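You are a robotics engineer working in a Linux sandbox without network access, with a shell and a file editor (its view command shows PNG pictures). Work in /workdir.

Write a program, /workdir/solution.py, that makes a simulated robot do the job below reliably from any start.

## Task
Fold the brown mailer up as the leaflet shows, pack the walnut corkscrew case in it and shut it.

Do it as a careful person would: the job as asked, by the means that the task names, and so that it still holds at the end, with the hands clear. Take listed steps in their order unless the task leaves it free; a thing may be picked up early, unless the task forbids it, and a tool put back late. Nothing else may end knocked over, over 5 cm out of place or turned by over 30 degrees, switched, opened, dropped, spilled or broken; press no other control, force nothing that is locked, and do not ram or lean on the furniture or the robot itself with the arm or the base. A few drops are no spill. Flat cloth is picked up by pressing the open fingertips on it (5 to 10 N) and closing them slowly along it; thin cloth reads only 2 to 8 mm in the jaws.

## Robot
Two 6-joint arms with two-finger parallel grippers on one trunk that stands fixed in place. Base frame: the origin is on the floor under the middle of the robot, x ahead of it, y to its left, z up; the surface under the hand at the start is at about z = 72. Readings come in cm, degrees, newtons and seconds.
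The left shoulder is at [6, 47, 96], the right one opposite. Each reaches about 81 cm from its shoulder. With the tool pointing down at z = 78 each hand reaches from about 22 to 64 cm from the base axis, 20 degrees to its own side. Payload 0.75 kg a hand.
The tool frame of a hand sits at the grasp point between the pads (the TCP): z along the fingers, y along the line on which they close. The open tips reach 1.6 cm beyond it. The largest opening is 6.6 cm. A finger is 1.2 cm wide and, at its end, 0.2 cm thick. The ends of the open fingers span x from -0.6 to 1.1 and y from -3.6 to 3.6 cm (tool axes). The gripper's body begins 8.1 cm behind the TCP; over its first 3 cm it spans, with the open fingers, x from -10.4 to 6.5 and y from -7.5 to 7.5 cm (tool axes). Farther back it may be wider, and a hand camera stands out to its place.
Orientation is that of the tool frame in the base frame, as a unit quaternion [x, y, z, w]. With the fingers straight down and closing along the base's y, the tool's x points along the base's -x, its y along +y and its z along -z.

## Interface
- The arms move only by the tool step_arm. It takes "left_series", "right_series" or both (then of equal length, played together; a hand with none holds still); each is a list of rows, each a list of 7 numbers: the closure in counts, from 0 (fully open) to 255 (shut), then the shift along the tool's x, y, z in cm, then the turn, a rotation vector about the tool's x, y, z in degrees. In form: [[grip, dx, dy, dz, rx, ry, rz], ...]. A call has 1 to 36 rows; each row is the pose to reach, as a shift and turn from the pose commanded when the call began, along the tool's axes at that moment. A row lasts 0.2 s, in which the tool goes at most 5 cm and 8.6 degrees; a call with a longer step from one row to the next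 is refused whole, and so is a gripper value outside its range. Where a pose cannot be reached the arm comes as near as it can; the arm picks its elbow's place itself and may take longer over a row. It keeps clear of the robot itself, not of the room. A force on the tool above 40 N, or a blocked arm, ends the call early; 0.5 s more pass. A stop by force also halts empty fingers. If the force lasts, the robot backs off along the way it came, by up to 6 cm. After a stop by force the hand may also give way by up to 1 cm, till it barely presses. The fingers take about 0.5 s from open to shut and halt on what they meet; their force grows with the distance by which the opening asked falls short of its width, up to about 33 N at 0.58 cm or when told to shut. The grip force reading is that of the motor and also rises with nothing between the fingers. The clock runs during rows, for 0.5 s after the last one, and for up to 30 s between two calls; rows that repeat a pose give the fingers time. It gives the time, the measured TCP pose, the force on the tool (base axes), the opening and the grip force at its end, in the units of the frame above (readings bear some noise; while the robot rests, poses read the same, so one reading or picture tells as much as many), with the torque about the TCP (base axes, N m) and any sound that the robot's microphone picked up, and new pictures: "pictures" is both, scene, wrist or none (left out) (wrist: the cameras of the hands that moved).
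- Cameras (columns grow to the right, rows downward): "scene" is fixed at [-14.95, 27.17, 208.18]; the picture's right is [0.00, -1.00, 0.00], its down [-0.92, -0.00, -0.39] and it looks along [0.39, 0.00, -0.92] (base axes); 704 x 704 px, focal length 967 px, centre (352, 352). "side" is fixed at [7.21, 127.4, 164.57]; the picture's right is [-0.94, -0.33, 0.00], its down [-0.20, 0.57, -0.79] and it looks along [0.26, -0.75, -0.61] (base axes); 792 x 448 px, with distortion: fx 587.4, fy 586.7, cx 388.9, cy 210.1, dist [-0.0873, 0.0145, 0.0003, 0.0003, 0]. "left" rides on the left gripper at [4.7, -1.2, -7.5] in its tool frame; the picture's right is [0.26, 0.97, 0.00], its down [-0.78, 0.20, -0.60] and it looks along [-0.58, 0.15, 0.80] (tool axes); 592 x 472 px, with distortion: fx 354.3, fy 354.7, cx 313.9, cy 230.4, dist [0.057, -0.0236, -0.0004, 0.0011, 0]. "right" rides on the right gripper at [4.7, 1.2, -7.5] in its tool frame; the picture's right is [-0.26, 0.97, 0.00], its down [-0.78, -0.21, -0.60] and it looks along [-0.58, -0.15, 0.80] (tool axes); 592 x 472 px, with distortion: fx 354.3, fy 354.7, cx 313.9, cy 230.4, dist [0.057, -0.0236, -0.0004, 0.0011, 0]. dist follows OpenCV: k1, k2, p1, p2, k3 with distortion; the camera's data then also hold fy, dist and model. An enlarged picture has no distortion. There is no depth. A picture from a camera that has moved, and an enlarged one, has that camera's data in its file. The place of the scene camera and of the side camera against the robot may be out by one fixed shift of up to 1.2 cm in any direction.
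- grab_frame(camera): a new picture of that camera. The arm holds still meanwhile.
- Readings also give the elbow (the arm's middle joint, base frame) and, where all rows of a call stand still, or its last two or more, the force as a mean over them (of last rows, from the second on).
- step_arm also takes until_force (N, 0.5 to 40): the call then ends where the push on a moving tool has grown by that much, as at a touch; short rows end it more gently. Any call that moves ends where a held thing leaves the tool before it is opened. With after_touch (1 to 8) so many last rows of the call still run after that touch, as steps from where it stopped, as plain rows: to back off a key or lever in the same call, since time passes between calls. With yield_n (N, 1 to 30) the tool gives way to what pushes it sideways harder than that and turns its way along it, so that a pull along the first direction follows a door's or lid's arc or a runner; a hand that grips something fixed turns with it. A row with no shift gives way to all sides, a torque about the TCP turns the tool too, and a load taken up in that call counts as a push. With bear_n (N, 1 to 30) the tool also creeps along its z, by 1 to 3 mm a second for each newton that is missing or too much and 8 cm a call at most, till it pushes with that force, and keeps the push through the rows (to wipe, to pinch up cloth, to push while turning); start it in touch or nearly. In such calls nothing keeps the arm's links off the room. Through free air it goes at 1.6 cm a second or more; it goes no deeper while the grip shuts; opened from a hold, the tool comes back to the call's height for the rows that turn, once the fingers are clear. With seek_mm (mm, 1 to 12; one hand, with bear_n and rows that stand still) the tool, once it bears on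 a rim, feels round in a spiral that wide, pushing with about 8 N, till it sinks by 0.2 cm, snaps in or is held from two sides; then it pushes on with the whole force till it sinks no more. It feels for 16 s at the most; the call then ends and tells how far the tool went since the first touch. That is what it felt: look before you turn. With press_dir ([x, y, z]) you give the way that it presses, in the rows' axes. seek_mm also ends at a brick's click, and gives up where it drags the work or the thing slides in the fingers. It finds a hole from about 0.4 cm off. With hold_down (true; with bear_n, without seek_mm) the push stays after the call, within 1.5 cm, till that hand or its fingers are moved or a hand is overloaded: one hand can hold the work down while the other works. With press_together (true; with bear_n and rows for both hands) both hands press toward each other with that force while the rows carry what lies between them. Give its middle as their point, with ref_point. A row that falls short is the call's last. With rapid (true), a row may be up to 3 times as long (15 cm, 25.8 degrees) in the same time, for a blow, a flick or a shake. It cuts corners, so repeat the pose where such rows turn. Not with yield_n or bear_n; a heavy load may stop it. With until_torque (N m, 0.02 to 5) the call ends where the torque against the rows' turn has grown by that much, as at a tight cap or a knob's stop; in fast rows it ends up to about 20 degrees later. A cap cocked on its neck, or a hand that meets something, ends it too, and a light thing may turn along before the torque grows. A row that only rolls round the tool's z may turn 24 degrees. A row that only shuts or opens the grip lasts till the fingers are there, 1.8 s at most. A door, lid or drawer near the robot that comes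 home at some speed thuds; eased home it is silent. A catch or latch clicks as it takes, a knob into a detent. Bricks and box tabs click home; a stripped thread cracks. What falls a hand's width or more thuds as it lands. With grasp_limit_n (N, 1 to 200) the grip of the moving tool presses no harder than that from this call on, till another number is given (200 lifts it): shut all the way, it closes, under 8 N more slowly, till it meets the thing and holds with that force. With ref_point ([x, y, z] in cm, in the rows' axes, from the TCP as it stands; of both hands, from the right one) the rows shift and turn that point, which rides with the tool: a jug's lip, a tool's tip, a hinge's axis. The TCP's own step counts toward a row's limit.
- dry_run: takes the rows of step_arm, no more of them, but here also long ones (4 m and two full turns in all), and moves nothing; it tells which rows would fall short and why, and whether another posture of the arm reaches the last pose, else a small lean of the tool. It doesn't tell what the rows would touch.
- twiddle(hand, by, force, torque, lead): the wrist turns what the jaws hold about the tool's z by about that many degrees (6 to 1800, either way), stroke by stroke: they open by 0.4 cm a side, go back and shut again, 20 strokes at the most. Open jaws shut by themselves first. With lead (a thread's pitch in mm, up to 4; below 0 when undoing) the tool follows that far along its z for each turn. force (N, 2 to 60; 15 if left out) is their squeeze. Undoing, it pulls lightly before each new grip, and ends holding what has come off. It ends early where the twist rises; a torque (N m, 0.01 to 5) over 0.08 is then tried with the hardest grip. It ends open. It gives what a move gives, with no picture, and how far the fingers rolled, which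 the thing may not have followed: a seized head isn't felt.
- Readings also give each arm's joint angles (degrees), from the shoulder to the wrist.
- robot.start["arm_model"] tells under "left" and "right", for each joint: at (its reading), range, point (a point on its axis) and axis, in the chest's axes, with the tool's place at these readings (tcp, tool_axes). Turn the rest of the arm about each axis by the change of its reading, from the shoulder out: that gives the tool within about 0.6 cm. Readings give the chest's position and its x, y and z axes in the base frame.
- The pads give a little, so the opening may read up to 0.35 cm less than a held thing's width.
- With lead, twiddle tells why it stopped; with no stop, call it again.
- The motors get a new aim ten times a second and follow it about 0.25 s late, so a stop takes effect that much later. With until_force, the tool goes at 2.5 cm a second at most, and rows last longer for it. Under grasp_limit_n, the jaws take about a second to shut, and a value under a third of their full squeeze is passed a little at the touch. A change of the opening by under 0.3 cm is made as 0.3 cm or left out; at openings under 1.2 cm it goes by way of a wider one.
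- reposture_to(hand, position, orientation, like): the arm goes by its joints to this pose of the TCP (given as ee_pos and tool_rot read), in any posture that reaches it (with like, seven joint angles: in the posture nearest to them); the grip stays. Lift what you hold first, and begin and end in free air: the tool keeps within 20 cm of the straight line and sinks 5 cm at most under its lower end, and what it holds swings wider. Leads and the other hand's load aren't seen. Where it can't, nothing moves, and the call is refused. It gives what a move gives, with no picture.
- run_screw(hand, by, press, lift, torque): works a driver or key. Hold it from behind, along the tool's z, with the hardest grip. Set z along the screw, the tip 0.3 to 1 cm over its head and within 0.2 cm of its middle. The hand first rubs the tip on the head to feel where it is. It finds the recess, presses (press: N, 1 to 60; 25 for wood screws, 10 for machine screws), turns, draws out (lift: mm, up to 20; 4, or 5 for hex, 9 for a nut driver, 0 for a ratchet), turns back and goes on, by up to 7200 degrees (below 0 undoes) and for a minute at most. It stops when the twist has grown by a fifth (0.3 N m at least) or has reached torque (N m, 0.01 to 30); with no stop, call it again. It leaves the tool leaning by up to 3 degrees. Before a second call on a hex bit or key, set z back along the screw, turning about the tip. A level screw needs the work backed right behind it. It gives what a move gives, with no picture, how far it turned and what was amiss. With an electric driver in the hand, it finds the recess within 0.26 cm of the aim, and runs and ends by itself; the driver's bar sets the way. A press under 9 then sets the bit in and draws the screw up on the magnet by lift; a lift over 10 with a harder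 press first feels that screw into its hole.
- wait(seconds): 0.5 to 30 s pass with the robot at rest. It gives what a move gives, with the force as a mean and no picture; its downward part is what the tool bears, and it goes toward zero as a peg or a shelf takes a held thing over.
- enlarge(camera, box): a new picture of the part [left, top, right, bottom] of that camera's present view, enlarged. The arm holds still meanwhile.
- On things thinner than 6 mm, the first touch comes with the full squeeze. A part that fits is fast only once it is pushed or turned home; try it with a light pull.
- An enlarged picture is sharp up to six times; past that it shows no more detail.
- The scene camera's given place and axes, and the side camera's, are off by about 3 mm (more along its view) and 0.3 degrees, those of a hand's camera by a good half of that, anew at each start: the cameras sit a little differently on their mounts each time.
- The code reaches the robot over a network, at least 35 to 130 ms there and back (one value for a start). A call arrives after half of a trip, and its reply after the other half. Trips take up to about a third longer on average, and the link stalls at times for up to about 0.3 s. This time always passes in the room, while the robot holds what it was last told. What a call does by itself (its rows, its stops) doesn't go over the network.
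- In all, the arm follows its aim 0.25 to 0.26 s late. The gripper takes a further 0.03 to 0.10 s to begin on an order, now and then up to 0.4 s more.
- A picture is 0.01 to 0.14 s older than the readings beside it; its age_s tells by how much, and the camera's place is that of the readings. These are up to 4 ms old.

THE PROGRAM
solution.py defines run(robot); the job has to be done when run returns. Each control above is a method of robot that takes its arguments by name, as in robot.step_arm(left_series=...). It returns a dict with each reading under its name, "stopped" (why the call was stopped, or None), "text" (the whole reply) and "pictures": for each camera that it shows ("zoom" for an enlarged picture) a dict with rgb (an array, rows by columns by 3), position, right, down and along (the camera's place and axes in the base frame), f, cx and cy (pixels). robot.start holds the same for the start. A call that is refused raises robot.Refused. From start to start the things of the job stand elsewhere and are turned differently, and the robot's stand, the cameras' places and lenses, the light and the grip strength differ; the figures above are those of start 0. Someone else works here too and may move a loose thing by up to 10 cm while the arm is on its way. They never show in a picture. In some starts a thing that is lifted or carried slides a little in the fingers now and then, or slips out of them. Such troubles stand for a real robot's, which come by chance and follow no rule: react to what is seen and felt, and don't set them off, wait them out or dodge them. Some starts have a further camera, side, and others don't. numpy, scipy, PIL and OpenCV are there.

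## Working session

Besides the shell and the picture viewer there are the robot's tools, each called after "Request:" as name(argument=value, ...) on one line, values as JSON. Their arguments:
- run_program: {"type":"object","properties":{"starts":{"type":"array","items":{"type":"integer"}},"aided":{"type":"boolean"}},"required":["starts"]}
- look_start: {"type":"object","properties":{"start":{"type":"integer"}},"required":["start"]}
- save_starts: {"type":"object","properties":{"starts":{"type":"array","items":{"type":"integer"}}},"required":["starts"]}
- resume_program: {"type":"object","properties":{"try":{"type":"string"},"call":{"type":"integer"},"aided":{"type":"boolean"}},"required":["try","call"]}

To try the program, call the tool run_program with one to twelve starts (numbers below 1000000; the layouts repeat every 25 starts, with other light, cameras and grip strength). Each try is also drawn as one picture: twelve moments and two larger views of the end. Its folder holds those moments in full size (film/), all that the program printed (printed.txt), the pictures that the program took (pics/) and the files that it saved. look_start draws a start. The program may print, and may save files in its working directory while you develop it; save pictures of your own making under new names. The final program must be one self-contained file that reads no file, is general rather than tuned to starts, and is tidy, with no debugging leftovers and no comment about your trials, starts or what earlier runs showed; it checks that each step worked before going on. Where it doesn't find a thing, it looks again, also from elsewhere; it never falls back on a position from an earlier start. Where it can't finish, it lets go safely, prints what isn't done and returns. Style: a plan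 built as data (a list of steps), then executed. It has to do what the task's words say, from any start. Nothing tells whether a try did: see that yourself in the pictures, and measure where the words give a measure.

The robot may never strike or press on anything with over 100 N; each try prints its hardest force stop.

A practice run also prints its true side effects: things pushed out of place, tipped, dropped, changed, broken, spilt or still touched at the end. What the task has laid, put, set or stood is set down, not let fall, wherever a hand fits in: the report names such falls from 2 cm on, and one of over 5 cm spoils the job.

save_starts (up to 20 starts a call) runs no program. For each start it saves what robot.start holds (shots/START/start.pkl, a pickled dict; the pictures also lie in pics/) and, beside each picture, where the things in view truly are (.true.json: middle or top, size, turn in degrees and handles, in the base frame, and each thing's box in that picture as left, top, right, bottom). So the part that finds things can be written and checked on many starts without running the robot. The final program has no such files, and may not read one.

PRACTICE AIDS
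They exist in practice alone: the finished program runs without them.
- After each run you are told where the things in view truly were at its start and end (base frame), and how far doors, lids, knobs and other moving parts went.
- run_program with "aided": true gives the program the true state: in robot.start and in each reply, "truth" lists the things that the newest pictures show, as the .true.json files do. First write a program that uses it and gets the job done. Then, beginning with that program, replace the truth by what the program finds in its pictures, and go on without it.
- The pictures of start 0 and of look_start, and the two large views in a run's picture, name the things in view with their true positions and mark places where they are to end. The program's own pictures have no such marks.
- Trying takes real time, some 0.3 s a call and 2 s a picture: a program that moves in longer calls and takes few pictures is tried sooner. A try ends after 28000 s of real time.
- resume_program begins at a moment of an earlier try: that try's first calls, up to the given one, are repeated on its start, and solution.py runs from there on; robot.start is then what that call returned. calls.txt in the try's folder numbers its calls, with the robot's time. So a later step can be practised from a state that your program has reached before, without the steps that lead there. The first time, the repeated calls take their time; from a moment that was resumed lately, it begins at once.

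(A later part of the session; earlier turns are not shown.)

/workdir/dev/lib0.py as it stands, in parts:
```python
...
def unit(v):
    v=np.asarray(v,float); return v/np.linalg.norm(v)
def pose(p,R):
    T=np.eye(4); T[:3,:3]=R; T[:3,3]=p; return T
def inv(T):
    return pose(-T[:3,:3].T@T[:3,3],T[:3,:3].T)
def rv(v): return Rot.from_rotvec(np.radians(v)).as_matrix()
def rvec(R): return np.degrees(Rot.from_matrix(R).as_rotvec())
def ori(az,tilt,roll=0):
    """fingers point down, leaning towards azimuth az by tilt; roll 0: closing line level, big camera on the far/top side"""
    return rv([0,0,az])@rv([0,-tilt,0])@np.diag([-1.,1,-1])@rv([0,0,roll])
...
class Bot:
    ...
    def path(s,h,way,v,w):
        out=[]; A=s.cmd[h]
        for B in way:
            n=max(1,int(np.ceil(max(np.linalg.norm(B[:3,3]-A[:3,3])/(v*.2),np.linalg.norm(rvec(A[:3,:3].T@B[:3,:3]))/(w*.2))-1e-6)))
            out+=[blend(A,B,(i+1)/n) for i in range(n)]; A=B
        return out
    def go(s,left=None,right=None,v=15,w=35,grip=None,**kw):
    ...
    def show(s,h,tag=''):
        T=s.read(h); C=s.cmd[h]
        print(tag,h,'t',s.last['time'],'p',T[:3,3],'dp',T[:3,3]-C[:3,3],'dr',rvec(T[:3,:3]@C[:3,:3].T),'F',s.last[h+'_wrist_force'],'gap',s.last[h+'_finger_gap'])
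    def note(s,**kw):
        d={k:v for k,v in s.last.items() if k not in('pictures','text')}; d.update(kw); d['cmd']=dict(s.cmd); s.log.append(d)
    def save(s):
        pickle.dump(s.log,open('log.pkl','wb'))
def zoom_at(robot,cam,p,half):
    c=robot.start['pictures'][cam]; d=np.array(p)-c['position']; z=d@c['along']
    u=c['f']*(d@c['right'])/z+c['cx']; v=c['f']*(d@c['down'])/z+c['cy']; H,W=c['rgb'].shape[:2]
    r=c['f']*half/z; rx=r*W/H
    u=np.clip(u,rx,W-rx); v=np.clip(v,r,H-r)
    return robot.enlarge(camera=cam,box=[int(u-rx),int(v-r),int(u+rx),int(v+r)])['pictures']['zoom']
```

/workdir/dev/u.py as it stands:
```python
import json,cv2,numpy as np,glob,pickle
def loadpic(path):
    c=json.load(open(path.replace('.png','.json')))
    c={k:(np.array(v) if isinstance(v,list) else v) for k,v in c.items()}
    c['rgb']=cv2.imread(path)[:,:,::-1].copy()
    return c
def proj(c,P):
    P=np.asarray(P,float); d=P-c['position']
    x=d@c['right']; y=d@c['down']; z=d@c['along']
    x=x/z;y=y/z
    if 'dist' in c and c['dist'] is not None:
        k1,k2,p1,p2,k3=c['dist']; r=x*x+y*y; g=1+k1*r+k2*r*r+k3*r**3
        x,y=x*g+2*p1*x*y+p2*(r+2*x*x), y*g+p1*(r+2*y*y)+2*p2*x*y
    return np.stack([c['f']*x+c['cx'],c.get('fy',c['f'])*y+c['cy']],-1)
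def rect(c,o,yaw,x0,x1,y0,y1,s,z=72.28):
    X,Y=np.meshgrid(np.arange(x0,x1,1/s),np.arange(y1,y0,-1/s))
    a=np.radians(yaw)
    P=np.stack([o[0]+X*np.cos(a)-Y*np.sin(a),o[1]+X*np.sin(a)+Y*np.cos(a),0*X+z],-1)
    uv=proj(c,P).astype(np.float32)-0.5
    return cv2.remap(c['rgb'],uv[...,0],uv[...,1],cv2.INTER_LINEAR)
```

View /workdir/v/a.png

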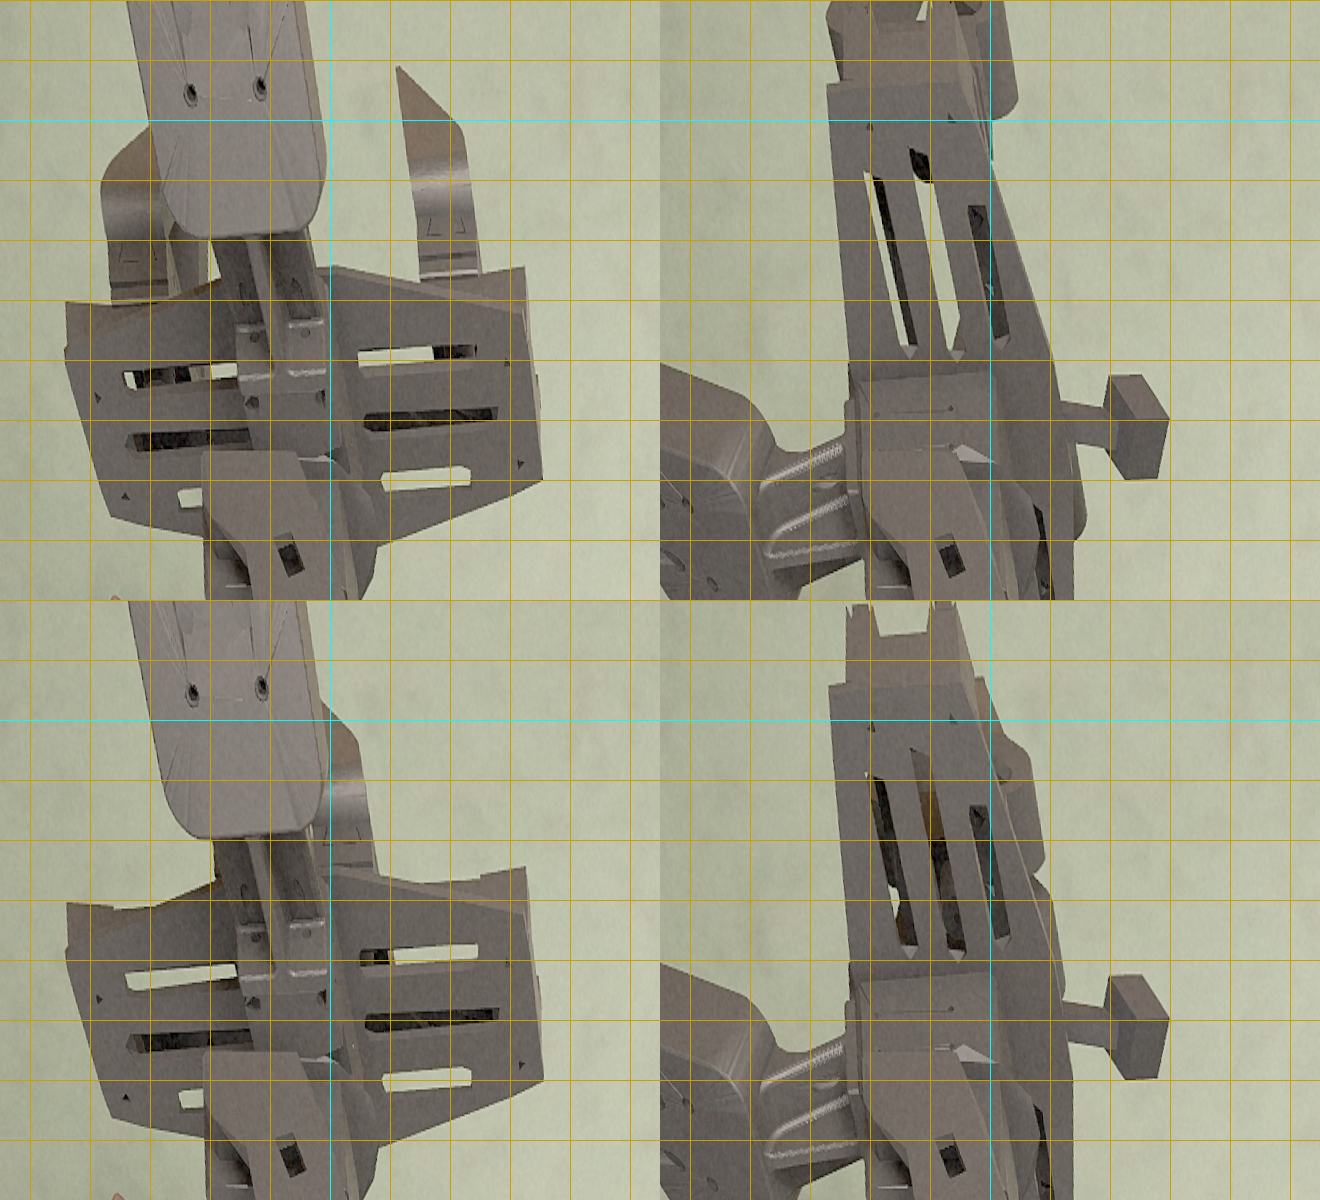

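```bash
cd /workdir; cat > dev/e2.py <<'E'
def run(robot):
    b=Bot(robot)
    t0=time.time()
    m=[t for t in robot.start['truth'] if t['name']=='brown mailer'][0]; c0=np.array(m['centre'])
    if abs(c0[0]-32.6)<.05:
        b.go(left=pose([30,45,105],ori(-20,0)))
        p=np.array([38,-5,88.]); c=robot.start['pictures']['side']; d=unit(p-c['position'])
        z=unit(np.array([0,0,-1.])-d*(-d[2])); y=np.cross(z,d); R0=np.stack([np.cross(y,z),y,z],1)
        if R0[2,0]>0: R0=R0@rv([0,0,180])
        for grip in (0,255):
            for roll in (0,-90):
                T=pose(p,R0@rv([0,0,roll]))
                r=b.go(right=T,grip=grip); b.go(right=T); b.show('right')
                cc=zoom_at(robot,'side',T[:3,3]-6*T[:3,2],11); b.note(pic=cc,kind='shape')
    for h,o,sg in (('left','right',1),('right','left',-1)):
        b.go(**{o:pose([30,-40*sg,105],ori(20*sg,0))},grip=0)
        az=-55*sg
        for (dx,dy,z,a,t,ro) in ((0,8,92,az,0,0),(0,8,82,az,0,0),(0,8,82,az,25,0),(0,8,88,az,-20,0),(0,8,84,az,10,60),(0,8,84,az,10,-60),(-3,0,88,0,0,0),(8,4,85,-90*sg,20,0),(0,8,92,az,0,0)):
            T=pose([c0[0]+dx,c0[1]+dy*sg,z],ori(a,t,ro))
            b.go(**{h:T},grip=0); r=b.go(**{h:T},pictures='wrist'); b.show(h)
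            b.note(pic=r['pictures'][h],kind='cal',hand=h,m=m)
    print(time.time()-t0)
    b.save()
E
cat dev/lib0.py dev/e2.py > solution.py
```

```text
(no output)
```

Request:
run_program(starts=[0,18], aided=true)

```text
start 0: the program ran to its end; ended at 88 s after 51 calls; force stops 0; side effects: none; picture: runs/005_start0/film.png
truly, at the start (base frame, cm): brown mailer middle [32.6, 7.8, 72.1], turned -92.0 degrees; walnut corkscrew case middle [53.3, -6.8, 73.4], turned 40.0 degrees; brown mailer inside top [33.0, 7.8, 72.3], turned -92.0 degrees; brown mailer right back ear middle [39.7, -3.1, 72.1], turned to 0.0 degrees (shut 90.0, open 0.0); brown mailer right inner wall middle [32.1, -8.8, 72.1], turned to 0.0 degrees (shut 90.0, open 0.0); brown mailer right wall top middle [32.1, -6.1, 72.1], turned to 0.0 degrees (shut 90.0, open 0.0); brown mailer right outer wall middle [32.2, -3.4, 72.1], turned to -0.0 degrees (shut 90.0, open 0.0); brown mailer right lid wing middle [47.4, -2.1, 72.1], turned to 0.0 degrees (shut 90.0, open 0.0); brown mailer right front ear middle [24.9, -2.6, 72.1], turned to -0.0 degrees (shut 90.0, open 0.0); brown mailer back wall middle [40.2, 7.6, 72.1], turned to -0.0 degrees (shut 90.0, open 0.0); brown mailer lid middle [47.6, 7.3, 72.1], turned to -0.0 degrees (shut 90.0, open 0.0); brown mailer left back ear middle [40.4, 18.3, 72.1], turned to 0.0 degrees (shut 90.0, open 0.0); brown mailer left outer wall middle [33.0, 19.1, 72.1], turned to -0.0 degrees (shut 90.0, open 0.0); brown mailer left wall top middle [33.1, 21.8, 72.1], turned to -0.0 degrees (shut 90.0, open 0.0); brown mailer left inner wall middle [33.2, 24.5, 72.1], turned to 0.0 degrees (shut 90.0, open 0.0); brown mailer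 tuck flap middle [54.6, 7.0, 72.1], turned to 0.0 degrees (shut 90.0, open 0.0)
truly, at the end (base frame, cm): brown mailer middle [32.6, 7.8, 72.1], turned -92.0 degrees; walnut corkscrew case middle [53.3, -6.8, 73.4], turned 40.0 degrees; brown mailer inside top [33.0, 7.8, 72.3], turned -92.0 degrees; brown mailer right outer wall middle [32.2, -3.4, 72.1], turned to -0.0 degrees (shut 90.0, open 0.0); brown mailer right wall top middle [32.1, -6.1, 72.1], turned to 0.0 degrees (shut 90.0, open 0.0); brown mailer right front ear middle [24.9, -2.6, 72.1], turned to -0.0 degrees (shut 90.0, open 0.0); brown mailer right back ear middle [39.7, -3.1, 72.1], turned to 0.0 degrees (shut 90.0, open 0.0); brown mailer right inner wall middle [32.1, -8.8, 72.1], turned to 0.0 degrees (shut 90.0, open 0.0); brown mailer front wall middle [25.1, 8.1, 72.1], turned to 0.0 degrees (shut 90.0, open 0.0); brown mailer back wall middle [40.2, 7.6, 72.1], turned to -0.0 degrees (shut 90.0, open 0.0); brown mailer right lid wing middle [47.4, -2.1, 72.1], turned to 0.0 degrees (shut 90.0, open 0.0); brown mailer lid middle [47.6, 7.3, 72.1], turned to -0.0 degrees (shut 90.0, open 0.0); brown mailer left outer wall middle [33.0, 19.1, 72.1], turned to -0.0 degrees (shut 90.0, open 0.0); brown mailer left front ear middle [25.6, 18.8, 72.1], turned to -0.0 degrees (shut 90.0, open 0.0); brown mailer left back ear middle [40.4, 18.3, 72.1], turned to 0.0 degrees (shut 90.0, open 0.0); brown mailer left wall top middle [33.1, 21.8, 72.1], turned to -0.0 degrees (shut 90.0, open 0.0)
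truly, parts that move: brown mailer right back ear turns from 90 (shut) to 0 (open) degrees: 0 at the start, 0 to 0 on the way, 0 at the end; brown mailer right inner wall turns from 90 (shut) to 0 (open) degrees: 0 at the start, 0 to 0 on the way, 0 at the end; brown mailer right wall top turns from 90 (shut) to 0 (open) degrees: 0 at the start, 0 to 0 on the way, 0 at the end; brown mailer right outer wall turns from 90 (shut) to 0 (open) degrees: -0 at the start, -0 to -0 on the way, -0 at the end; brown mailer right lid wing turns from 90 (shut) to 0 (open) degrees: 0 at the start, 0 to 0 on the way, 0 at the end; brown mailer right front ear turns from 90 (shut) to 0 (open) degrees: -0 at the start, -0 to -0 on the way, -0 at the end; brown mailer back wall turns from 90 (shut) to 0 (open) degrees: -0 at the start, -0 to -0 on the way, -0 at the end; brown mailer lid turns from 90 (shut) to 0 (open) degrees: -0 at the start, -0 to -0 on the way, -0 at the end
 right t 7.2 p [37.87 -5.02 88.27] dp [-0.13 -0.02  0.27] dr [-0.23 -0.53  0.04] F [-8.3, -7.6, 0.9] gap 6.59
 right t 11.3 p [37.86 -5.   88.31] dp [-0.14  0.    0.31] dr [ 0.18 -0.41  0.34] F [-6.8, -6.5, 0.1] gap 6.59
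 right t 15.5 p [37.96 -4.98 88.31] dp [-0.04  0.02  0.31] dr [ 0.21 -0.6   0.18] F [-2.5, -2.1, 1.7] gap 0.0
 right t 19.5 p [37.99 -4.99 88.2 ] dp [-0.01  0.01  0.2 ] dr [ 0.17 -0.58  0.05] F [-0.1, -1.8, 2.4] gap 0.0
 left t 28.9 p [32.33 16.06 92.1 ] dp [-0.27  0.26  0.1 ] dr [-0.05 -0.1   0.33] F [-5.6, 7.8, 1.4] gap 6.59
 left t 31.1 p [32.71 15.59 82.38] dp [ 0.11 -0.21  0.38] dr [-0.68 -0.55  0.33] F [0.8, -1.0, 4.5] gap 6.59
 left t 33.3 p [32.51 15.72 81.61] dp [-0.09 -0.08 -0.39] dr [0.41 0.32 0.03] F [6.5, -8.4, -5.4] gap 6.59
 left t 36.1 p [32.72 15.95 88.25] dp [0.12 0.15 0.25] dr [-0.18 -0.33  0.13] F [-7.5, 9.0, 0.3] gap 6.59
 left t 39.5 p [32.58 15.84 83.67] dp [-0.02  0.04 -0.33] dr [0.62 0.11 0.11] F [7.5, -9.4, -5.0] gap 6.59
 left t 44.5 p [32.62 15.95 83.71] dp [ 0.02  0.15 -0.29] dr [ 0.52  0.11 -0.15] F [2.0, -1.1, -2.7] gap 6.59
 left t 46.7 p [29.7   7.95 88.14] dp [0.1  0.15 0.14] dr [-0.   -0.23  0.  ] F [-5.9, 10.2, 0.4] gap 6.59
 left t 51.0 p [40.65 11.87 85.31] dp [0.05 0.07 0.31] dr [-0.03 -0.2  -0.21] F [-8.4, 6.2, 0.9] gap 6.59
 left t 53.6 p [32.74 15.96 91.3 ] dp [ 0.14  0.16 -0.7 ] dr [ 0.88  0.7  -0.03] F [5.2, -4.8, -4.4] gap 6.59
 right t 60.5 p [32.65 -0.35 92.14] dp [ 0.05 -0.15  0.14] dr [ 0.21 -0.41 -0.08] F [-9.9, -15.3, -2.2] gap 6.59
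 right t 62.8 p [32.9  -0.06 82.65] dp [0.3  0.14 0.65] dr [ 0.47 -0.66 -0.08] F [1.0, 1.5, 5.3] gap 6.59
 right t 65.0 p [32.66 -0.47 81.11] dp [ 0.06 -0.27 -0.89] dr [-1.2   0.03  0.03] F [5.7, 12.8, -5.3] gap 6.59
 right t 67.9 p [32.56 -0.26 86.67] dp [-0.04 -0.06 -1.33] dr [ 1.68 -1.86  0.2 ] F [5.9, 9.9, -4.3] gap 6.59
 right t 71.2 p [32.57 -0.66 82.24] dp [-0.03 -0.46 -1.76] dr [ 1.05 -1.1  -0.09] F [2.5, 3.2, -5.5] gap 6.59
 right t 76.2 p [32.76 -0.34 82.55] dp [ 0.16 -0.14 -1.45] dr [ 1.78 -1.69 -0.14] F [7.8, 13.0, -5.0] gap 6.59
 right t 81.1 p [29.85  7.56 88.07] dp [ 0.25 -0.24  0.07] dr [ 2.52 -2.63  0.23] F [-9.6, -21.8, -2.0] gap 6.59
 right t 85.5 p [40.65  3.72 84.88] dp [ 0.05 -0.08 -0.12] dr [ 2.11 -1.75  0.1 ] F [-1.1, -2.5, -1.0] gap 6.59
 right t 88.1 p [32.41 -0.56 90.34] dp [-0.19 -0.36 -1.66] dr [ 1.46 -1.56  0.03] F [3.3, 5.0, -5.2] gap 6.59
95.82139039039612

start 18: the program ran to its end; ended at 63 s after 38 calls; force stops 0; side effects: none; picture: runs/005_start18/film.png
truly, at the start (base frame, cm): brown mailer middle [34.6, 10.1, 72.1], turned -90.0 degrees; walnut corkscrew case middle [54.7, -15.9, 73.4], turned -177.0 degrees; brown mailer inside top [35.0, 10.1, 72.3], turned -90.0 degrees; brown mailer left outer wall middle [34.5, 21.4, 72.1], turned to -0.0 degrees (shut 90.0, open 0.0); brown mailer left wall top middle [34.5, 24.1, 72.1], turned to -0.0 degrees (shut 90.0, open 0.0); brown mailer left back ear middle [42.0, 20.9, 72.1], turned to 0.0 degrees (shut 90.0, open 0.0); brown mailer left inner wall middle [34.5, 26.8, 72.1], turned to 0.0 degrees (shut 90.0, open 0.0); brown mailer left front ear middle [27.1, 20.8, 72.1], turned to -0.0 degrees (shut 90.0, open 0.0); brown mailer back wall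 middle [42.2, 10.2, 72.1], turned to -0.0 degrees (shut 90.0, open 0.0); brown mailer left lid wing middle [49.6, 19.6, 72.1], turned to 0.0 degrees (shut 90.0, open 0.0); brown mailer front wall middle [27.1, 10.1, 72.1], turned to 0.0 degrees (shut 90.0, open 0.0); brown mailer lid middle [49.5, 10.2, 72.1], turned to -0.0 degrees (shut 90.0, open 0.0); brown mailer right inner wall middle [34.7, -6.5, 72.1], turned to 0.0 degrees (shut 90.0, open 0.0); brown mailer right wall top middle [34.7, -3.8, 72.1], turned to 0.0 degrees (shut 90.0, open 0.0); brown mailer right back ear middle [42.1, -0.5, 72.1], turned to 0.0 degrees (shut 90.0, open 0.0); brown mailer right outer wall middle [34.7, -1.1, 72.1], turned to -0.0 degrees (shut 90.0, open 0.0)
truly, at the end (base frame, cm): brown mailer middle [34.6, 10.1, 72.1], turned -90.0 degrees; walnut corkscrew case middle [54.7, -15.9, 73.4], turned -177.0 degrees; brown mailer inside top [35.0, 10.1, 72.3], turned -90.0 degrees; brown mailer right outer wall middle [34.7, -1.1, 72.1], turned to -0.0 degrees (shut 90.0, open 0.0); brown mailer right wall top middle [34.7, -3.8, 72.1], turned to 0.0 degrees (shut 90.0, open 0.0); brown mailer right front ear middle [27.2, -0.6, 72.1], turned to -0.0 degrees (shut 90.0, open 0.0); brown mailer right inner wall middle [34.7, -6.5, 72.1], turned to 0.0 degrees (shut 90.0, open 0.0); brown mailer right back ear middle [42.1, -0.5, 72.1], turned to 0.0 degrees (shut 90.0, open 0.0); brown mailer front wall middle [27.1, 10.1, 72.1], turned to 0.0 degrees (shut 90.0, open 0.0); brown mailer back wall middle [42.2, 10.2, 72.1], turned to -0.0 degrees (shut 90.0, open 0.0); brown mailer right lid wing middle [49.7, 0.8, 72.1], turned to 0.0 degrees (shut 90.0, open 0.0); brown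 mailer lid middle [49.5, 10.2, 72.1], turned to -0.0 degrees (shut 90.0, open 0.0); brown mailer left outer wall middle [34.5, 21.4, 72.1], turned to -0.0 degrees (shut 90.0, open 0.0); brown mailer left front ear middle [27.1, 20.8, 72.1], turned to -0.0 degrees (shut 90.0, open 0.0); brown mailer left back ear middle [42.0, 20.9, 72.1], turned to 0.0 degrees (shut 90.0, open 0.0); brown mailer left wall top middle [34.5, 24.1, 72.1], turned to -0.0 degrees (shut 90.0, open 0.0)
truly, parts that move: brown mailer left outer wall turns from 90 (shut) to 0 (open) degrees: -0 at the start, -0 to -0 on the way, -0 at the end; brown mailer left wall top turns from 90 (shut) to 0 (open) degrees: -0 at the start, -0 to -0 on the way, -0 at the end; brown mailer left back ear turns from 90 (shut) to 0 (open) degrees: 0 at the start, 0 to 0 on the way, 0 at the end; brown mailer left inner wall turns from 90 (shut) to 0 (open) degrees: 0 at the start, 0 to 0 on the way, 0 at the end; brown mailer left front ear turns from 90 (shut) to 0 (open) degrees: -0 at the start, -0 to -0 on the way, -0 at the end; brown mailer back wall turns from 90 (shut) to 0 (open) degrees: -0 at the start, -0 to -0 on the way, -0 at the end; brown mailer left lid wing turns from 90 (shut) to 0 (open) degrees: 0 at the start, 0 to 0 on the way, 0 at the end; brown mailer front wall turns from 90 (shut) to 0 (open) degrees: 0 at the start, 0 to 0 on the way, 0 at the end
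 left t 5.5 p [34.88 18.05 92.53] dp [ 0.28 -0.05  0.53] dr [-0.57 -0.61  0.33] F [1.4, -1.9, 3.8] gap 6.59
 left t 7.7 p [35.   17.93 82.4 ] dp [ 0.4  -0.17  0.4 ] dr [-0.47 -0.66  0.23] F [2.6, -1.2, 4.9] gap 6.59
 left t 9.8 p [34.59 17.99 81.68] dp [-0.01 -0.11 -0.32] dr [ 0.59  0.6  -0.1 ] F [7.3, -8.4, -5.1] gap 6.59
 left t 12.6 p [34.56 18.11 88.07] dp [-0.04  0.01  0.07] dr [-0.11 -0.24  0.23] F [-9.7, 10.3, -0.3] gap 6.59
 left t 16.0 p [34.56 18.08 83.7 ] dp [-0.04 -0.02 -0.3 ] dr [ 0.54  0.45 -0.08] F [8.6, -8.2, -3.2] gap 6.59
 left t 20.9 p [34.6  18.1  83.72] dp [ 0.    0.   -0.28] dr [ 0.4   0.23 -0.05] F [6.4, -8.3, -2.7] gap 6.59
 left t 23.1 p [31.5  10.24 88.09] dp [-0.1   0.14  0.09] dr [ 0.11 -0.23 -0.11] F [-7.5, 10.5, -1.2] gap 6.59
 left t 27.3 p [42.52 14.11 85.08] dp [-0.08  0.01  0.08] dr [-0.12 -0.05  0.17] F [-10.8, 8.2, 0.2] gap 6.59
 left t 29.8 p [34.71 18.02 91.57] dp [ 0.11 -0.08 -0.43] dr [0.   0.26 0.23] F [10.0, -9.8, -2.0] gap 6.59
 right t 36.6 p [34.64  2.21 92.26] dp [0.04 0.11 0.26] dr [ 0.1   0.05 -0.23] F [-12.8, -21.3, -5.2] gap 6.59
 right t 38.8 p [34.76  2.33 82.59] dp [0.16 0.23 0.59] dr [ 0.52 -0.25 -0.23] F [1.5, 2.4, 4.4] gap 6.59
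 right t 41.0 p [34.74  1.89 80.9 ] dp [ 0.14 -0.21 -1.1 ] dr [-1.13  0.48 -0.15] F [7.6, 15.3, -5.8] gap 6.59
 right t 43.6 p [34.68  2.34 86.32] dp [ 0.08  0.24 -1.68] dr [10.27 -7.41  0.06] F [-4.2, -7.7, 0.7] gap 6.59
 right t 47.0 p [35.15  2.58 81.2 ] dp [ 0.55  0.48 -2.8 ] dr [ 9.04 -6.66 -0.15] F [9.9, 16.5, -5.3] gap 6.59
 right t 52.0 p [35.03  2.49 81.23] dp [ 0.43  0.39 -2.77] dr [ 8.77 -6.68 -0.28] F [0.5, 0.8, -5.1] gap 6.59
 right t 56.7 p [31.75  9.93 87.4 ] dp [ 0.15 -0.17 -0.6 ] dr [10.1  -7.35  0.23] F [-10.5, -23.4, -1.5] gap 6.59
 right t 60.9 p [42.97  6.53 85.17] dp [0.37 0.43 0.17] dr [ 9.95 -7.12 -0.27] F [-10.3, -13.1, 1.7] gap 6.59
 right t 63.5 p [34.23  1.49 89.04] dp [-0.37 -0.61 -2.96] dr [ 9.6  -6.77  0.19] F [9.5, 15.9, -2.7] gap 6.59
76.32638216018677
```

```bash
cd /workdir; python3 - <<'E'
import sys; sys.path.insert(0,'dev')
from u import *
from scipy.spatial.transform import Rotation as Rot
L=pickle.load(open('runs/005_start0/log.pkl','rb'))
out=[]
for i,d in enumerate(L[:4]):
    c=d['pic']; R=Rot.from_quat(d['right_tool_rot']).as_matrix(); p=np.array(d['right_ee_pos'])
    s=33
    A,Z=np.meshgrid(np.arange(-11,11,1/s),np.arange(4,-14,-1/s))
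    ax=R[:,1] if i%2==0 else R[:,0]
    P=p+A[...,None]*ax+Z[...,None]*R[:,2]
    uv=proj(c,P).astype(np.float32)-.5
    im=cv2.remap(c['rgb'],uv[...,0],uv[...,1],cv2.INTER_LINEAR)[:,:,::-1]
    im=(255*(im/255.)**0.55).astype(np.uint8).copy()
    for a in range(-10,11,2): cv2.line(im,((a+11)*s,0),((a+11)*s,999),(255,255,0) if a==0 else (0,160,200),1)
    for z in range(-16,5,2): cv2.line(im,(0,(4-z)*s),(999,(4-z)*s),(255,255,0) if z==0 else (0,160,200),1)
    out.append(im)
cv2.imwrite('v/a.png',np.vstack([np.hstack(out[:2]),np.hstack(out[2:])]))
ims=[cv2.resize(d['pic']['rgb'][:,:,::-1],(296,236),interpolation=cv2.INTER_AREA) for d in L[4:]]
ims+= [0*ims[0]]*2
cv2.imwrite('v/b.png',np.vstack([np.hstack(ims[i*5:i*5+5]) for i in range(4)]))
E
```

```text
(no output)
```

View /workdir/v/a.png

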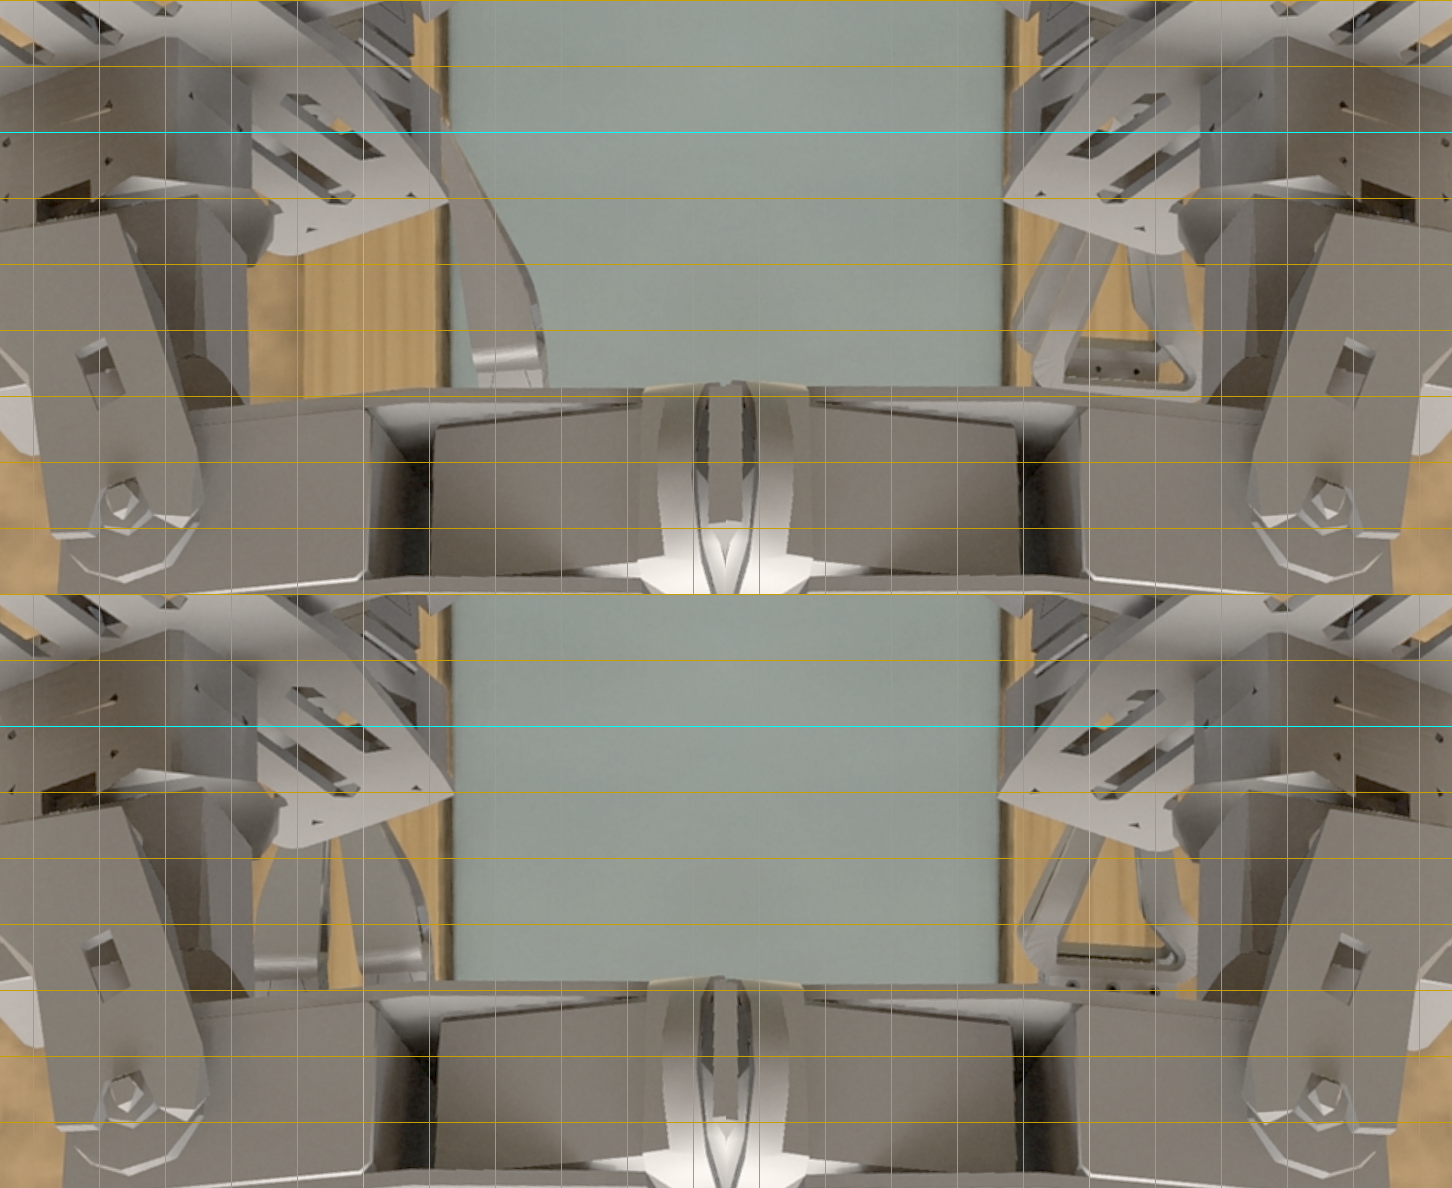

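View /workdir/v/b.png

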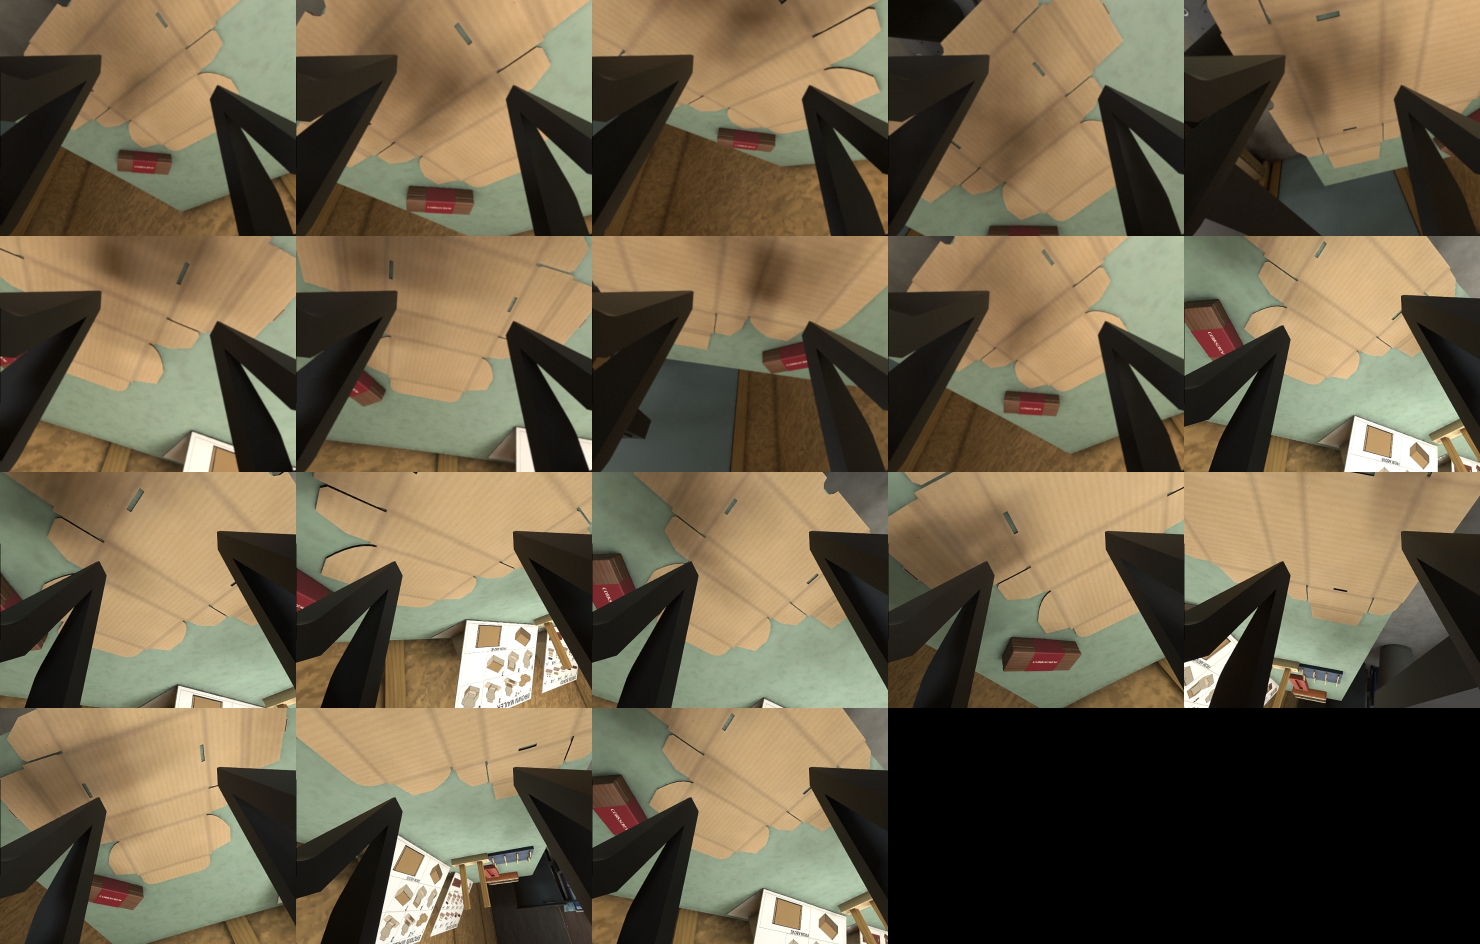

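```bash
cd /workdir; cat > dev/fit0.py <<'E'
import sys; sys.path.insert(0,'/workdir/dev')
from u import *
from lib0 import *
from scipy.ndimage import map_coordinates
from scipy.optimize import least_squares
H=[(0,-8.88),(0.55,-9.0),(0.9,-9.35),(1.07,-9.95),(8.6,-9.95),(8.6,-9.78),(10.75,-9.65),(13.28,-8.2),(13.28,-5.87),(12.9,-5.48),(13.72,-5.33),(13.72,-4.93),(14.3,-4.9),(18.97,-4.62),(18.97,-1),(19.25,-.8),(19.25,.8),(18.97,1),(18.97,4.62),(14.3,4.9),(13.72,4.93),(13.72,5.33),(12.9,5.48),(13.28,5.87),(13.28,8.2),(10.75,9.65),(8.6,9.78),(8.6,9.95),(7.8,10.0),(7.8,10.2),(8.4,10.35),(9.2,10.8),(10,11.7),(10.8,13),(11.63,14.45),(11.63,17.9),(7.8,19.3),(7.8,20),(7.27,20),(7.27,22.1),(7.1,22.95),(6.68,23.56),(6.05,24),(5.2,24.15),(0,24.15)]
OUT=np.array(H+[(-x,y) for x,y in H[-2:0:-1]])
def samples(step=0.3):
    P=[];N=[]
    polys=[OUT]+[np.array([(s*8.2-.235,-1.08),(s*8.2-.235,1.08),(s*8.2+.235,1.08),(s*8.2+.235,-1.08)]) for s in (1,-1)]
    for O in polys:
      for a,b in zip(O,np.roll(O,-1,0)):
        L=np.linalg.norm(b-a); n=int(L/step)
        if L<0.7: continue
        t=(b-a)/L
        for k in range(n): P.append(a+(b-a)*(k+.5)/n); N.append([t[1],-t[0]])
    P=np.array(P);N=np.array(N)
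    return np.c_[P,np.full(len(P),.27)],np.c_[N,np.zeros(len(P))]
SP,SN=samples()
def campose(c): return pose(c['position'],np.stack([c['right'],c['down'],c['along']],1))
def orth(T):
    T=T.copy(); T[:3,:3]=Rot.from_matrix(T[:3,:3]).as_matrix(); return T
def withpose(c,T):
    c=dict(c); c['position']=T[:3,3]; c['right'],c['down'],c['along']=T[:3,:3].T; return c
def fitcam(c,B,ranges=(45,25,12,6,3,3)):
    """camera pose in box frame"""
    C=inv(B)@orth(campose(c)); im=c['rgb'].astype(np.float32)
    f=cv2.GaussianBlur(im[...,0]-im[...,1],(0,0),.8); lum=cv2.GaussianBlur(im.mean(2),(0,0),1)
    for rg in ranges:
        cc=withpose(c,C); uv=proj(cc,SP); T3=np.c_[-SN[:,1],SN[:,0],SN[:,2]]
        t=proj(cc,SP+.02*T3)-uv; n=np.c_[t[:,1],-t[:,0]]; n/=np.linalg.norm(n,axis=1)[:,None]
        n*=np.sign(((proj(cc,SP+.02*SN)-uv)*n).sum(1))[:,None]
        dd=(SP-C[:3,3]); ok=(uv>3).all(1)&(uv<np.array(im.shape[1::-1])-3).all(1)&(dd@C[:3,2]>0.6*np.linalg.norm(dd,axis=1))
        s=np.arange(-rg-4,rg+4.01,.5); Q=uv[ok,None]+s[None,:,None]*n[ok,None]-.5
        v=map_coordinates(f,[Q[...,1],Q[...,0]],order=1,mode='nearest')
        g=np.maximum(v[:,6:-10],0)-np.maximum(v[:,10:-6],0); g=g*((v[:,16:]<-3)&(v[:,:-16]>12))
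        k=g.argmax(1); good=g.max(1)>8; d=s[8:-8][k]
        P=SP[ok][good]; tg=(uv[ok]+d[:,None]*n[ok])[good]; nn=n[ok][good]
        def res(x):
            return ((proj(withpose(c,C@pose(x[:3],rv(x[3:]))),P)-tg)*nn).sum(1)
        r=least_squares(lambda x:np.r_[res(x),x[:3]*1,x[3:]*.3],np.zeros(6),loss='cauchy',f_scale=max(.7,rg/5)); x=r.x
        e=res(x); C=C@pose(x[:3],rv(x[3:]))
    return C,len(P),np.median(abs(e))
if __name__=='__main__':
  for run,yaw in (('005_start0',-92.1),('005_start18',-89.6)):
    L=pickle.load(open(f'runs/{run}/log.pkl','rb')); ims=[]
    for d in L:
        if d['kind']!='cal': continue
        h=d['hand']; B=pose(d['m']['centre'][:2]+[72],rv([0,0,yaw])); c=d['pic']
        C,n,e=fitcam(c,B); Ct=B@C; Cr=orth(campose(c)); T=pose(d[h+'_ee_pos'],Rot.from_quat(d[h+'_tool_rot']).as_matrix())
        Tt=Ct@inv(Cr)@T
        print(h[0],n,round(e,2),'dp',Tt[:3,3]-T[:3,3],'dr base',rvec(Tt[:3,:3]@T[:3,:3].T),'tool',rvec(T[:3,:3].T@Tt[:3,:3]),np.round(d[h+'_joint angles']).astype(int))
        im=c['rgb'][:,:,::-1].copy()
        for p in proj(withpose(c,C),SP):
            if abs(p).max()<2000: cv2.circle(im,tuple(int(x) for x in p),1,(0,0,255),-1)
        ims.append(cv2.resize(im,(296,236),interpolation=cv2.INTER_AREA))
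    ims+= [0*ims[0]]*2
    cv2.imwrite(f'v/b{run}.png',np.vstack([np.hstack(ims[i*5:i*5+5]) for i in range(4)]))
E
python3 dev/fit0.py
```

```text
l 202 0.01 dp [-0.04 -0.76  0.35] dr base [-0.88 -1.8  -1.58] tool [-0.95 -1.76  1.58] [50 14  0 99  0 67 -5]
l 174 0.01 dp [-0.14 -0.75  0.31] dr base [-1.05 -1.75 -1.85] tool [-0.8  -1.87  1.86] [ 50  24   0 105   0  51  -5]
l 164 0.02 dp [-0.3  -0.64  0.59] dr base [-0.88 -1.99 -1.94] tool [-0.22 -1.86  2.23] [ 48  16   0 125  11  15 -16]
l 206 0.01 dp [-0.02 -0.75  0.09] dr base [-1.07 -1.62 -1.5 ] tool [-1.17 -1.81  1.17] [50 30  0 84 -2 86 -4]
l 101 0.02 dp [-0.2  -0.69  0.43] dr base [-0.8  -1.47 -2.13] tool [-1.5  -0.42  2.22] [ 49  18   0 113   1  40 -66]
l 154 0.02 dp [-0.11 -0.61  0.45] dr base [-0.92 -2.06 -1.87] tool [ 1.26 -1.7   2.03] [ 49  18   0 113   1  40  53]
l 210 0.02 dp [-0.08 -0.76  0.34] dr base [-1.12 -1.91 -1.55] tool [ 1.12 -1.91  1.55] [59 26  0 89  0 66 59]
l 125 0.01 dp [-0.26 -0.48  0.39] dr base [-0.12 -2.22 -1.02] tool [-1.74 -0.11  1.71] [ 39  28   0  94  21  47 -64]
l 199 0.01 dp [-0.06 -0.74  0.31] dr base [-0.88 -1.87 -1.59] tool [-1.06 -1.79  1.58] [49 16  0 98  0 68 -6]
r 217 0.03 dp [-0.65  0.96  0.47] dr base [ 5.38  1.1  -3.15] tool [-3.98 -3.76  3.19] [60 40  0 56  0 84  5]
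r 192 0.02 dp [-0.62  1.08  0.43] dr base [ 5.21  0.88 -3.9 ] tool [-3.66 -3.74  3.96] [60 46  0 64  0 70  6]
r 170 0.01 dp [-0.3   0.73  0.88] dr base [ 5.58  1.27 -4.02] tool [-2.22 -3.8   5.44] [61 34  0 93 -6 29 11]
r 7 1.08 dp [-7.91  1.63 -3.09] dr base [-11.03 -16.07 -24.63] tool [11.15  0.12 29.36] [ 60  68   0  15   1 115   5]
r 157 0.04 dp [-0.56  0.93  0.67] dr base [ 5.34  1.01 -4.21] tool [-4.75  0.7   4.92] [61 38  0 81 -2 50 67]
r 116 0.05 dp [-0.11  0.99  0.81] dr base [ 5.26  1.37 -3.62] tool [ 1.39 -4.57  4.45] [ 61  38   0  80  -2  50 -53]
r 255 0.04 dp [-0.9   0.97  0.52] dr base [ 5.29  1.74 -2.74] tool [-5.17  1.59  3.05] [67 57  0 32 -1 88 67]
r 145 0.01 dp [0.1 0.7 1. ] dr base [ 5.    0.41 -4.63] tool [ 1.42 -4.86  4.59] [ 52  48   0  58  15  56 -45]
r 211 0.01 dp [-0.67  0.99  0.5 ] dr base [ 5.38  1.08 -3.39] tool [-3.85 -3.76  3.56] [61 38  0 62 -1 77  6]
l 239 0.05 dp [-0.07  0.1   0.26] dr base [ 0.86 -0.23 -2.99] tool [-0.64  0.55  3.  ] [ 45  14   0  99   0  67 -10]
l 187 0.03 dp [-0.17 -0.04  0.22] dr base [ 0.84 -0.21 -3.28] tool [-0.61  0.56  3.3 ] [ 45  23   0 105   0  50 -10]
l 174 0.03 dp [-0.37 -0.18  0.09] dr base [ 1.04 -0.58 -3.44] tool [0.43 0.53 3.57] [ 43  16   0 125  19  16 -29]
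l 263 0.02 dp [-0.06 -0.01  0.34] dr base [ 0.53  0.26 -2.8 ] tool [-1.04  0.58  2.6 ] [47 30  0 85 -3 86 -7]
l 156 0.17 dp [-0.05  0.12  0.17] dr base [ 1.01 -0.43 -3.26] tool [0.31 0.64 3.36] [ 45  17   0 113   3  40 -72]
l 162 0.04 dp [-0.18 -0.3   0.21] dr base [ 0.87 -0.42 -3.26] tool [-0.56 -0.01  3.35] [ 44  17   0 113   3  40  47]
l 215 0.04 dp [-0.11 -0.25  0.28] dr base [ 0.72 -0.37 -2.97] tool [-0.71 -0.37  2.97] [55 24  0 92  0 64 55]
l 140 0.02 dp [-0.29  0.04  0.08] dr base [ 1.02 -0.96 -3.04] tool [0.14 1.02 3.18] [ 36  28   0  94  22  48 -68]
l 238 0.03 dp [-0.06  0.08  0.26] dr base [ 0.83 -0.21 -3.01] tool [-0.66  0.57  3.  ] [ 45  15   0  99   0  67 -10]
r 240 0.01 dp [-0.26 -0.18  0.53] dr base [ 2.41  1.36 -1.49] tool [-2.5  -1.19  1.49] [60 51  0 36  0 94  5]
r 163 0.03 dp [-0.27 -0.19  0.56] dr base [ 2.32  1.29 -2.19] tool [-2.37 -1.16  2.21] [60 54  0 49  0 77  5]
r 168 0.02 dp [-0.16 -0.55  0.59] dr base [ 2.28  1.35 -2.77] tool [-1.08 -1.07  3.52] [60 39  0 84 -4 33  9]
r 196 0.01 dp [-0.21 -0.09  0.52] dr base [ 2.32  1.24 -1.46] tool [-2.51 -1.19  1.15] [ 60  66   0  17   0 104   5]
r 155 0.05 dp [-0.32 -0.3   0.6 ] dr base [ 2.29  1.48 -2.65] tool [-1.57  0.7   3.39] [60 41  0 78 -4 39 68]
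r 166 0.01 dp [ 0.29 -0.51  0.71] dr base [ 2.41  1.54 -2.33] tool [ 0.1  -1.95  3.14] [ 60  41   0  79  -4  39 -52]
r 221 0.01 dp [-0.46 -0.06  0.61] dr base [ 2.17  1.91 -1.66] tool [-1.92  1.56  2.23] [66 56  0 35 -3 76 67]
r 142 0.02 dp [ 0.36 -0.6   0.71] dr base [ 2.48  1.3  -2.69] tool [ 0.33 -2.11  3.24] [ 52  50   0  56  18  47 -49]
r 219 0.02 dp [-0.24 -0.33  0.55] dr base [ 2.48  1.45 -2.14] tool [-2.11 -1.2   2.63] [60 38  0 67 -1 64  5]
```

```bash
cd /workdir; cat > dev/fit1.py <<'E'
from fit0 import *
def fk(m,q):
    T=np.eye(4); J=[]
    for i in (0,1,3,4,5,6):
        a=unit(m['axis'][i]); p=np.array(m['point'][i])+[0,0,96]; R=rv(a*(q[i]-m['at'][i]))
        J.append((T[:3,:3]@a,T[:3,:3]@p+T[:3,3]))
        T=T@pose(p-R@p,R)
    return T@orth(pose(np.array(m['tcp'])+[0,0,96],np.array(m['tool_axes']).T)),J
if __name__=='__main__':
 for run,yaw,s in (('005_start0',-92.1,0),('005_start18',-89.6,18)):
    L=pickle.load(open(f'runs/{run}/log.pkl','rb')); st=pickle.load(open(f'shots/{s}/start.pkl','rb'))
    for h in ('left','right'):
        D=[]
        for d in L:
            if d['kind']!='cal' or d['hand']!=h: continue
            B=pose(d['m']['centre'][:2]+[72],rv([0,0,yaw])); c=d['pic']
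            C,n,e=fitcam(c,B)
            if n<50: continue
            Ct=B@C; Cr=orth(campose(c)); T=pose(d[h+'_ee_pos'],Rot.from_quat(d[h+'_tool_rot']).as_matrix())
            F,J=fk(st['arm_model'][h],d[h+'_joint angles'])
            D.append((T,inv(T)@Cr,Ct,np.array(d[h+'_joint angles']),F))
        print(h,'fk err',np.abs([(x[4]-x[0])[:3,3] for x in D]).max(0),'cam in tool',D[0][1][:3,3],D[3][1][:3,3])
        def res(x):
            out=[]
            for T,M,Ct,q,F in D:
                dq=np.array([x[0],x[1],0,x[2],x[3],x[4],x[5]])
                F2,_=fk(st['arm_model'][h],q+dq)
                Tt=pose(x[12:15],np.eye(3))@F2@inv(F)@T@pose(x[6:9],rv(x[9:12]))
                Ttrue=Ct@inv(M)
                out+=list(Tt[:3,3]-Ttrue[:3,3])+list(rvec(Tt[:3,:3]@Ttrue[:3,:3].T)*.3)
            return np.r_[out,x[:6]*.01,x[6:9]*.5,x[9:12]*.3,x[12:15]*.1]
        r=least_squares(res,np.zeros(15)); print(' dq',r.x[:6],'cam',r.x[6:12],'base',r.x[12:]); e=r.fun[:-15].reshape(-1,6); e[:,3:]/=.3; print(' rms',e.std(0),'max',abs(e).max(0))
E
cd dev; cd ..; python3 dev/fit1.py
```

```text
left fk err [0.07 0.03 0.06] cam in tool [ 4.82 -1.2  -7.48] [ 4.76 -1.26 -7.44]
 dq [ 0.64 -0.12  0.46 -1.12 -2.09 -0.5 ] cam [-0.09 -0.05 -0.12  0.19 -0.16  0.  ] base [-0.29 -0.18  0.31]
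 rms [0.04 0.03 0.02 0.05 0.07 0.11] max [0.1  0.06 0.04 0.13 0.16 0.24]
right fk err [0.07 0.07 0.08] cam in tool [ 4.76  1.29 -7.54] [ 4.73  1.24 -7.52]
 dq [-0.62  0.1  -0.5   3.37 -3.73  2.02] cam [ 0.13 -0.12  0.01 -0.1  -0.01  0.  ] base [-0.92 -0.41  0.25]
 rms [0.07 0.04 0.03 0.05 0.16 0.22] max [0.14 0.08 0.08 0.08 0.33 0.5 ]
left fk err [0.04 0.06 0.04] cam in tool [ 4.66 -1.28 -7.48] [ 4.64 -1.26 -7.53]
 dq [ 0.52  0.06 -0.19 -1.04  0.47 -2.05] cam [ 0.17 -0.15 -0.07  0.12  0.08  0.  ] base [ 0.16 -0.06  0.14]
 rms [0.04 0.04 0.02 0.06 0.08 0.07] max [0.07 0.07 0.04 0.1  0.18 0.15]
right fk err [0.07 0.04 0.05] cam in tool [ 4.67  1.19 -7.53] [ 4.67  1.23 -7.55]
 dq [-0.68 -0.28  0.79  2.41 -1.81  0.88] cam [ 0.31 -0.09 -0.12  0.04 -0.06  0.  ] base [-0.21 -0.3   0.55]
 rms [0.05 0.03 0.03 0.05 0.05 0.11] max [0.12 0.05 0.05 0.11 0.12 0.29]
```

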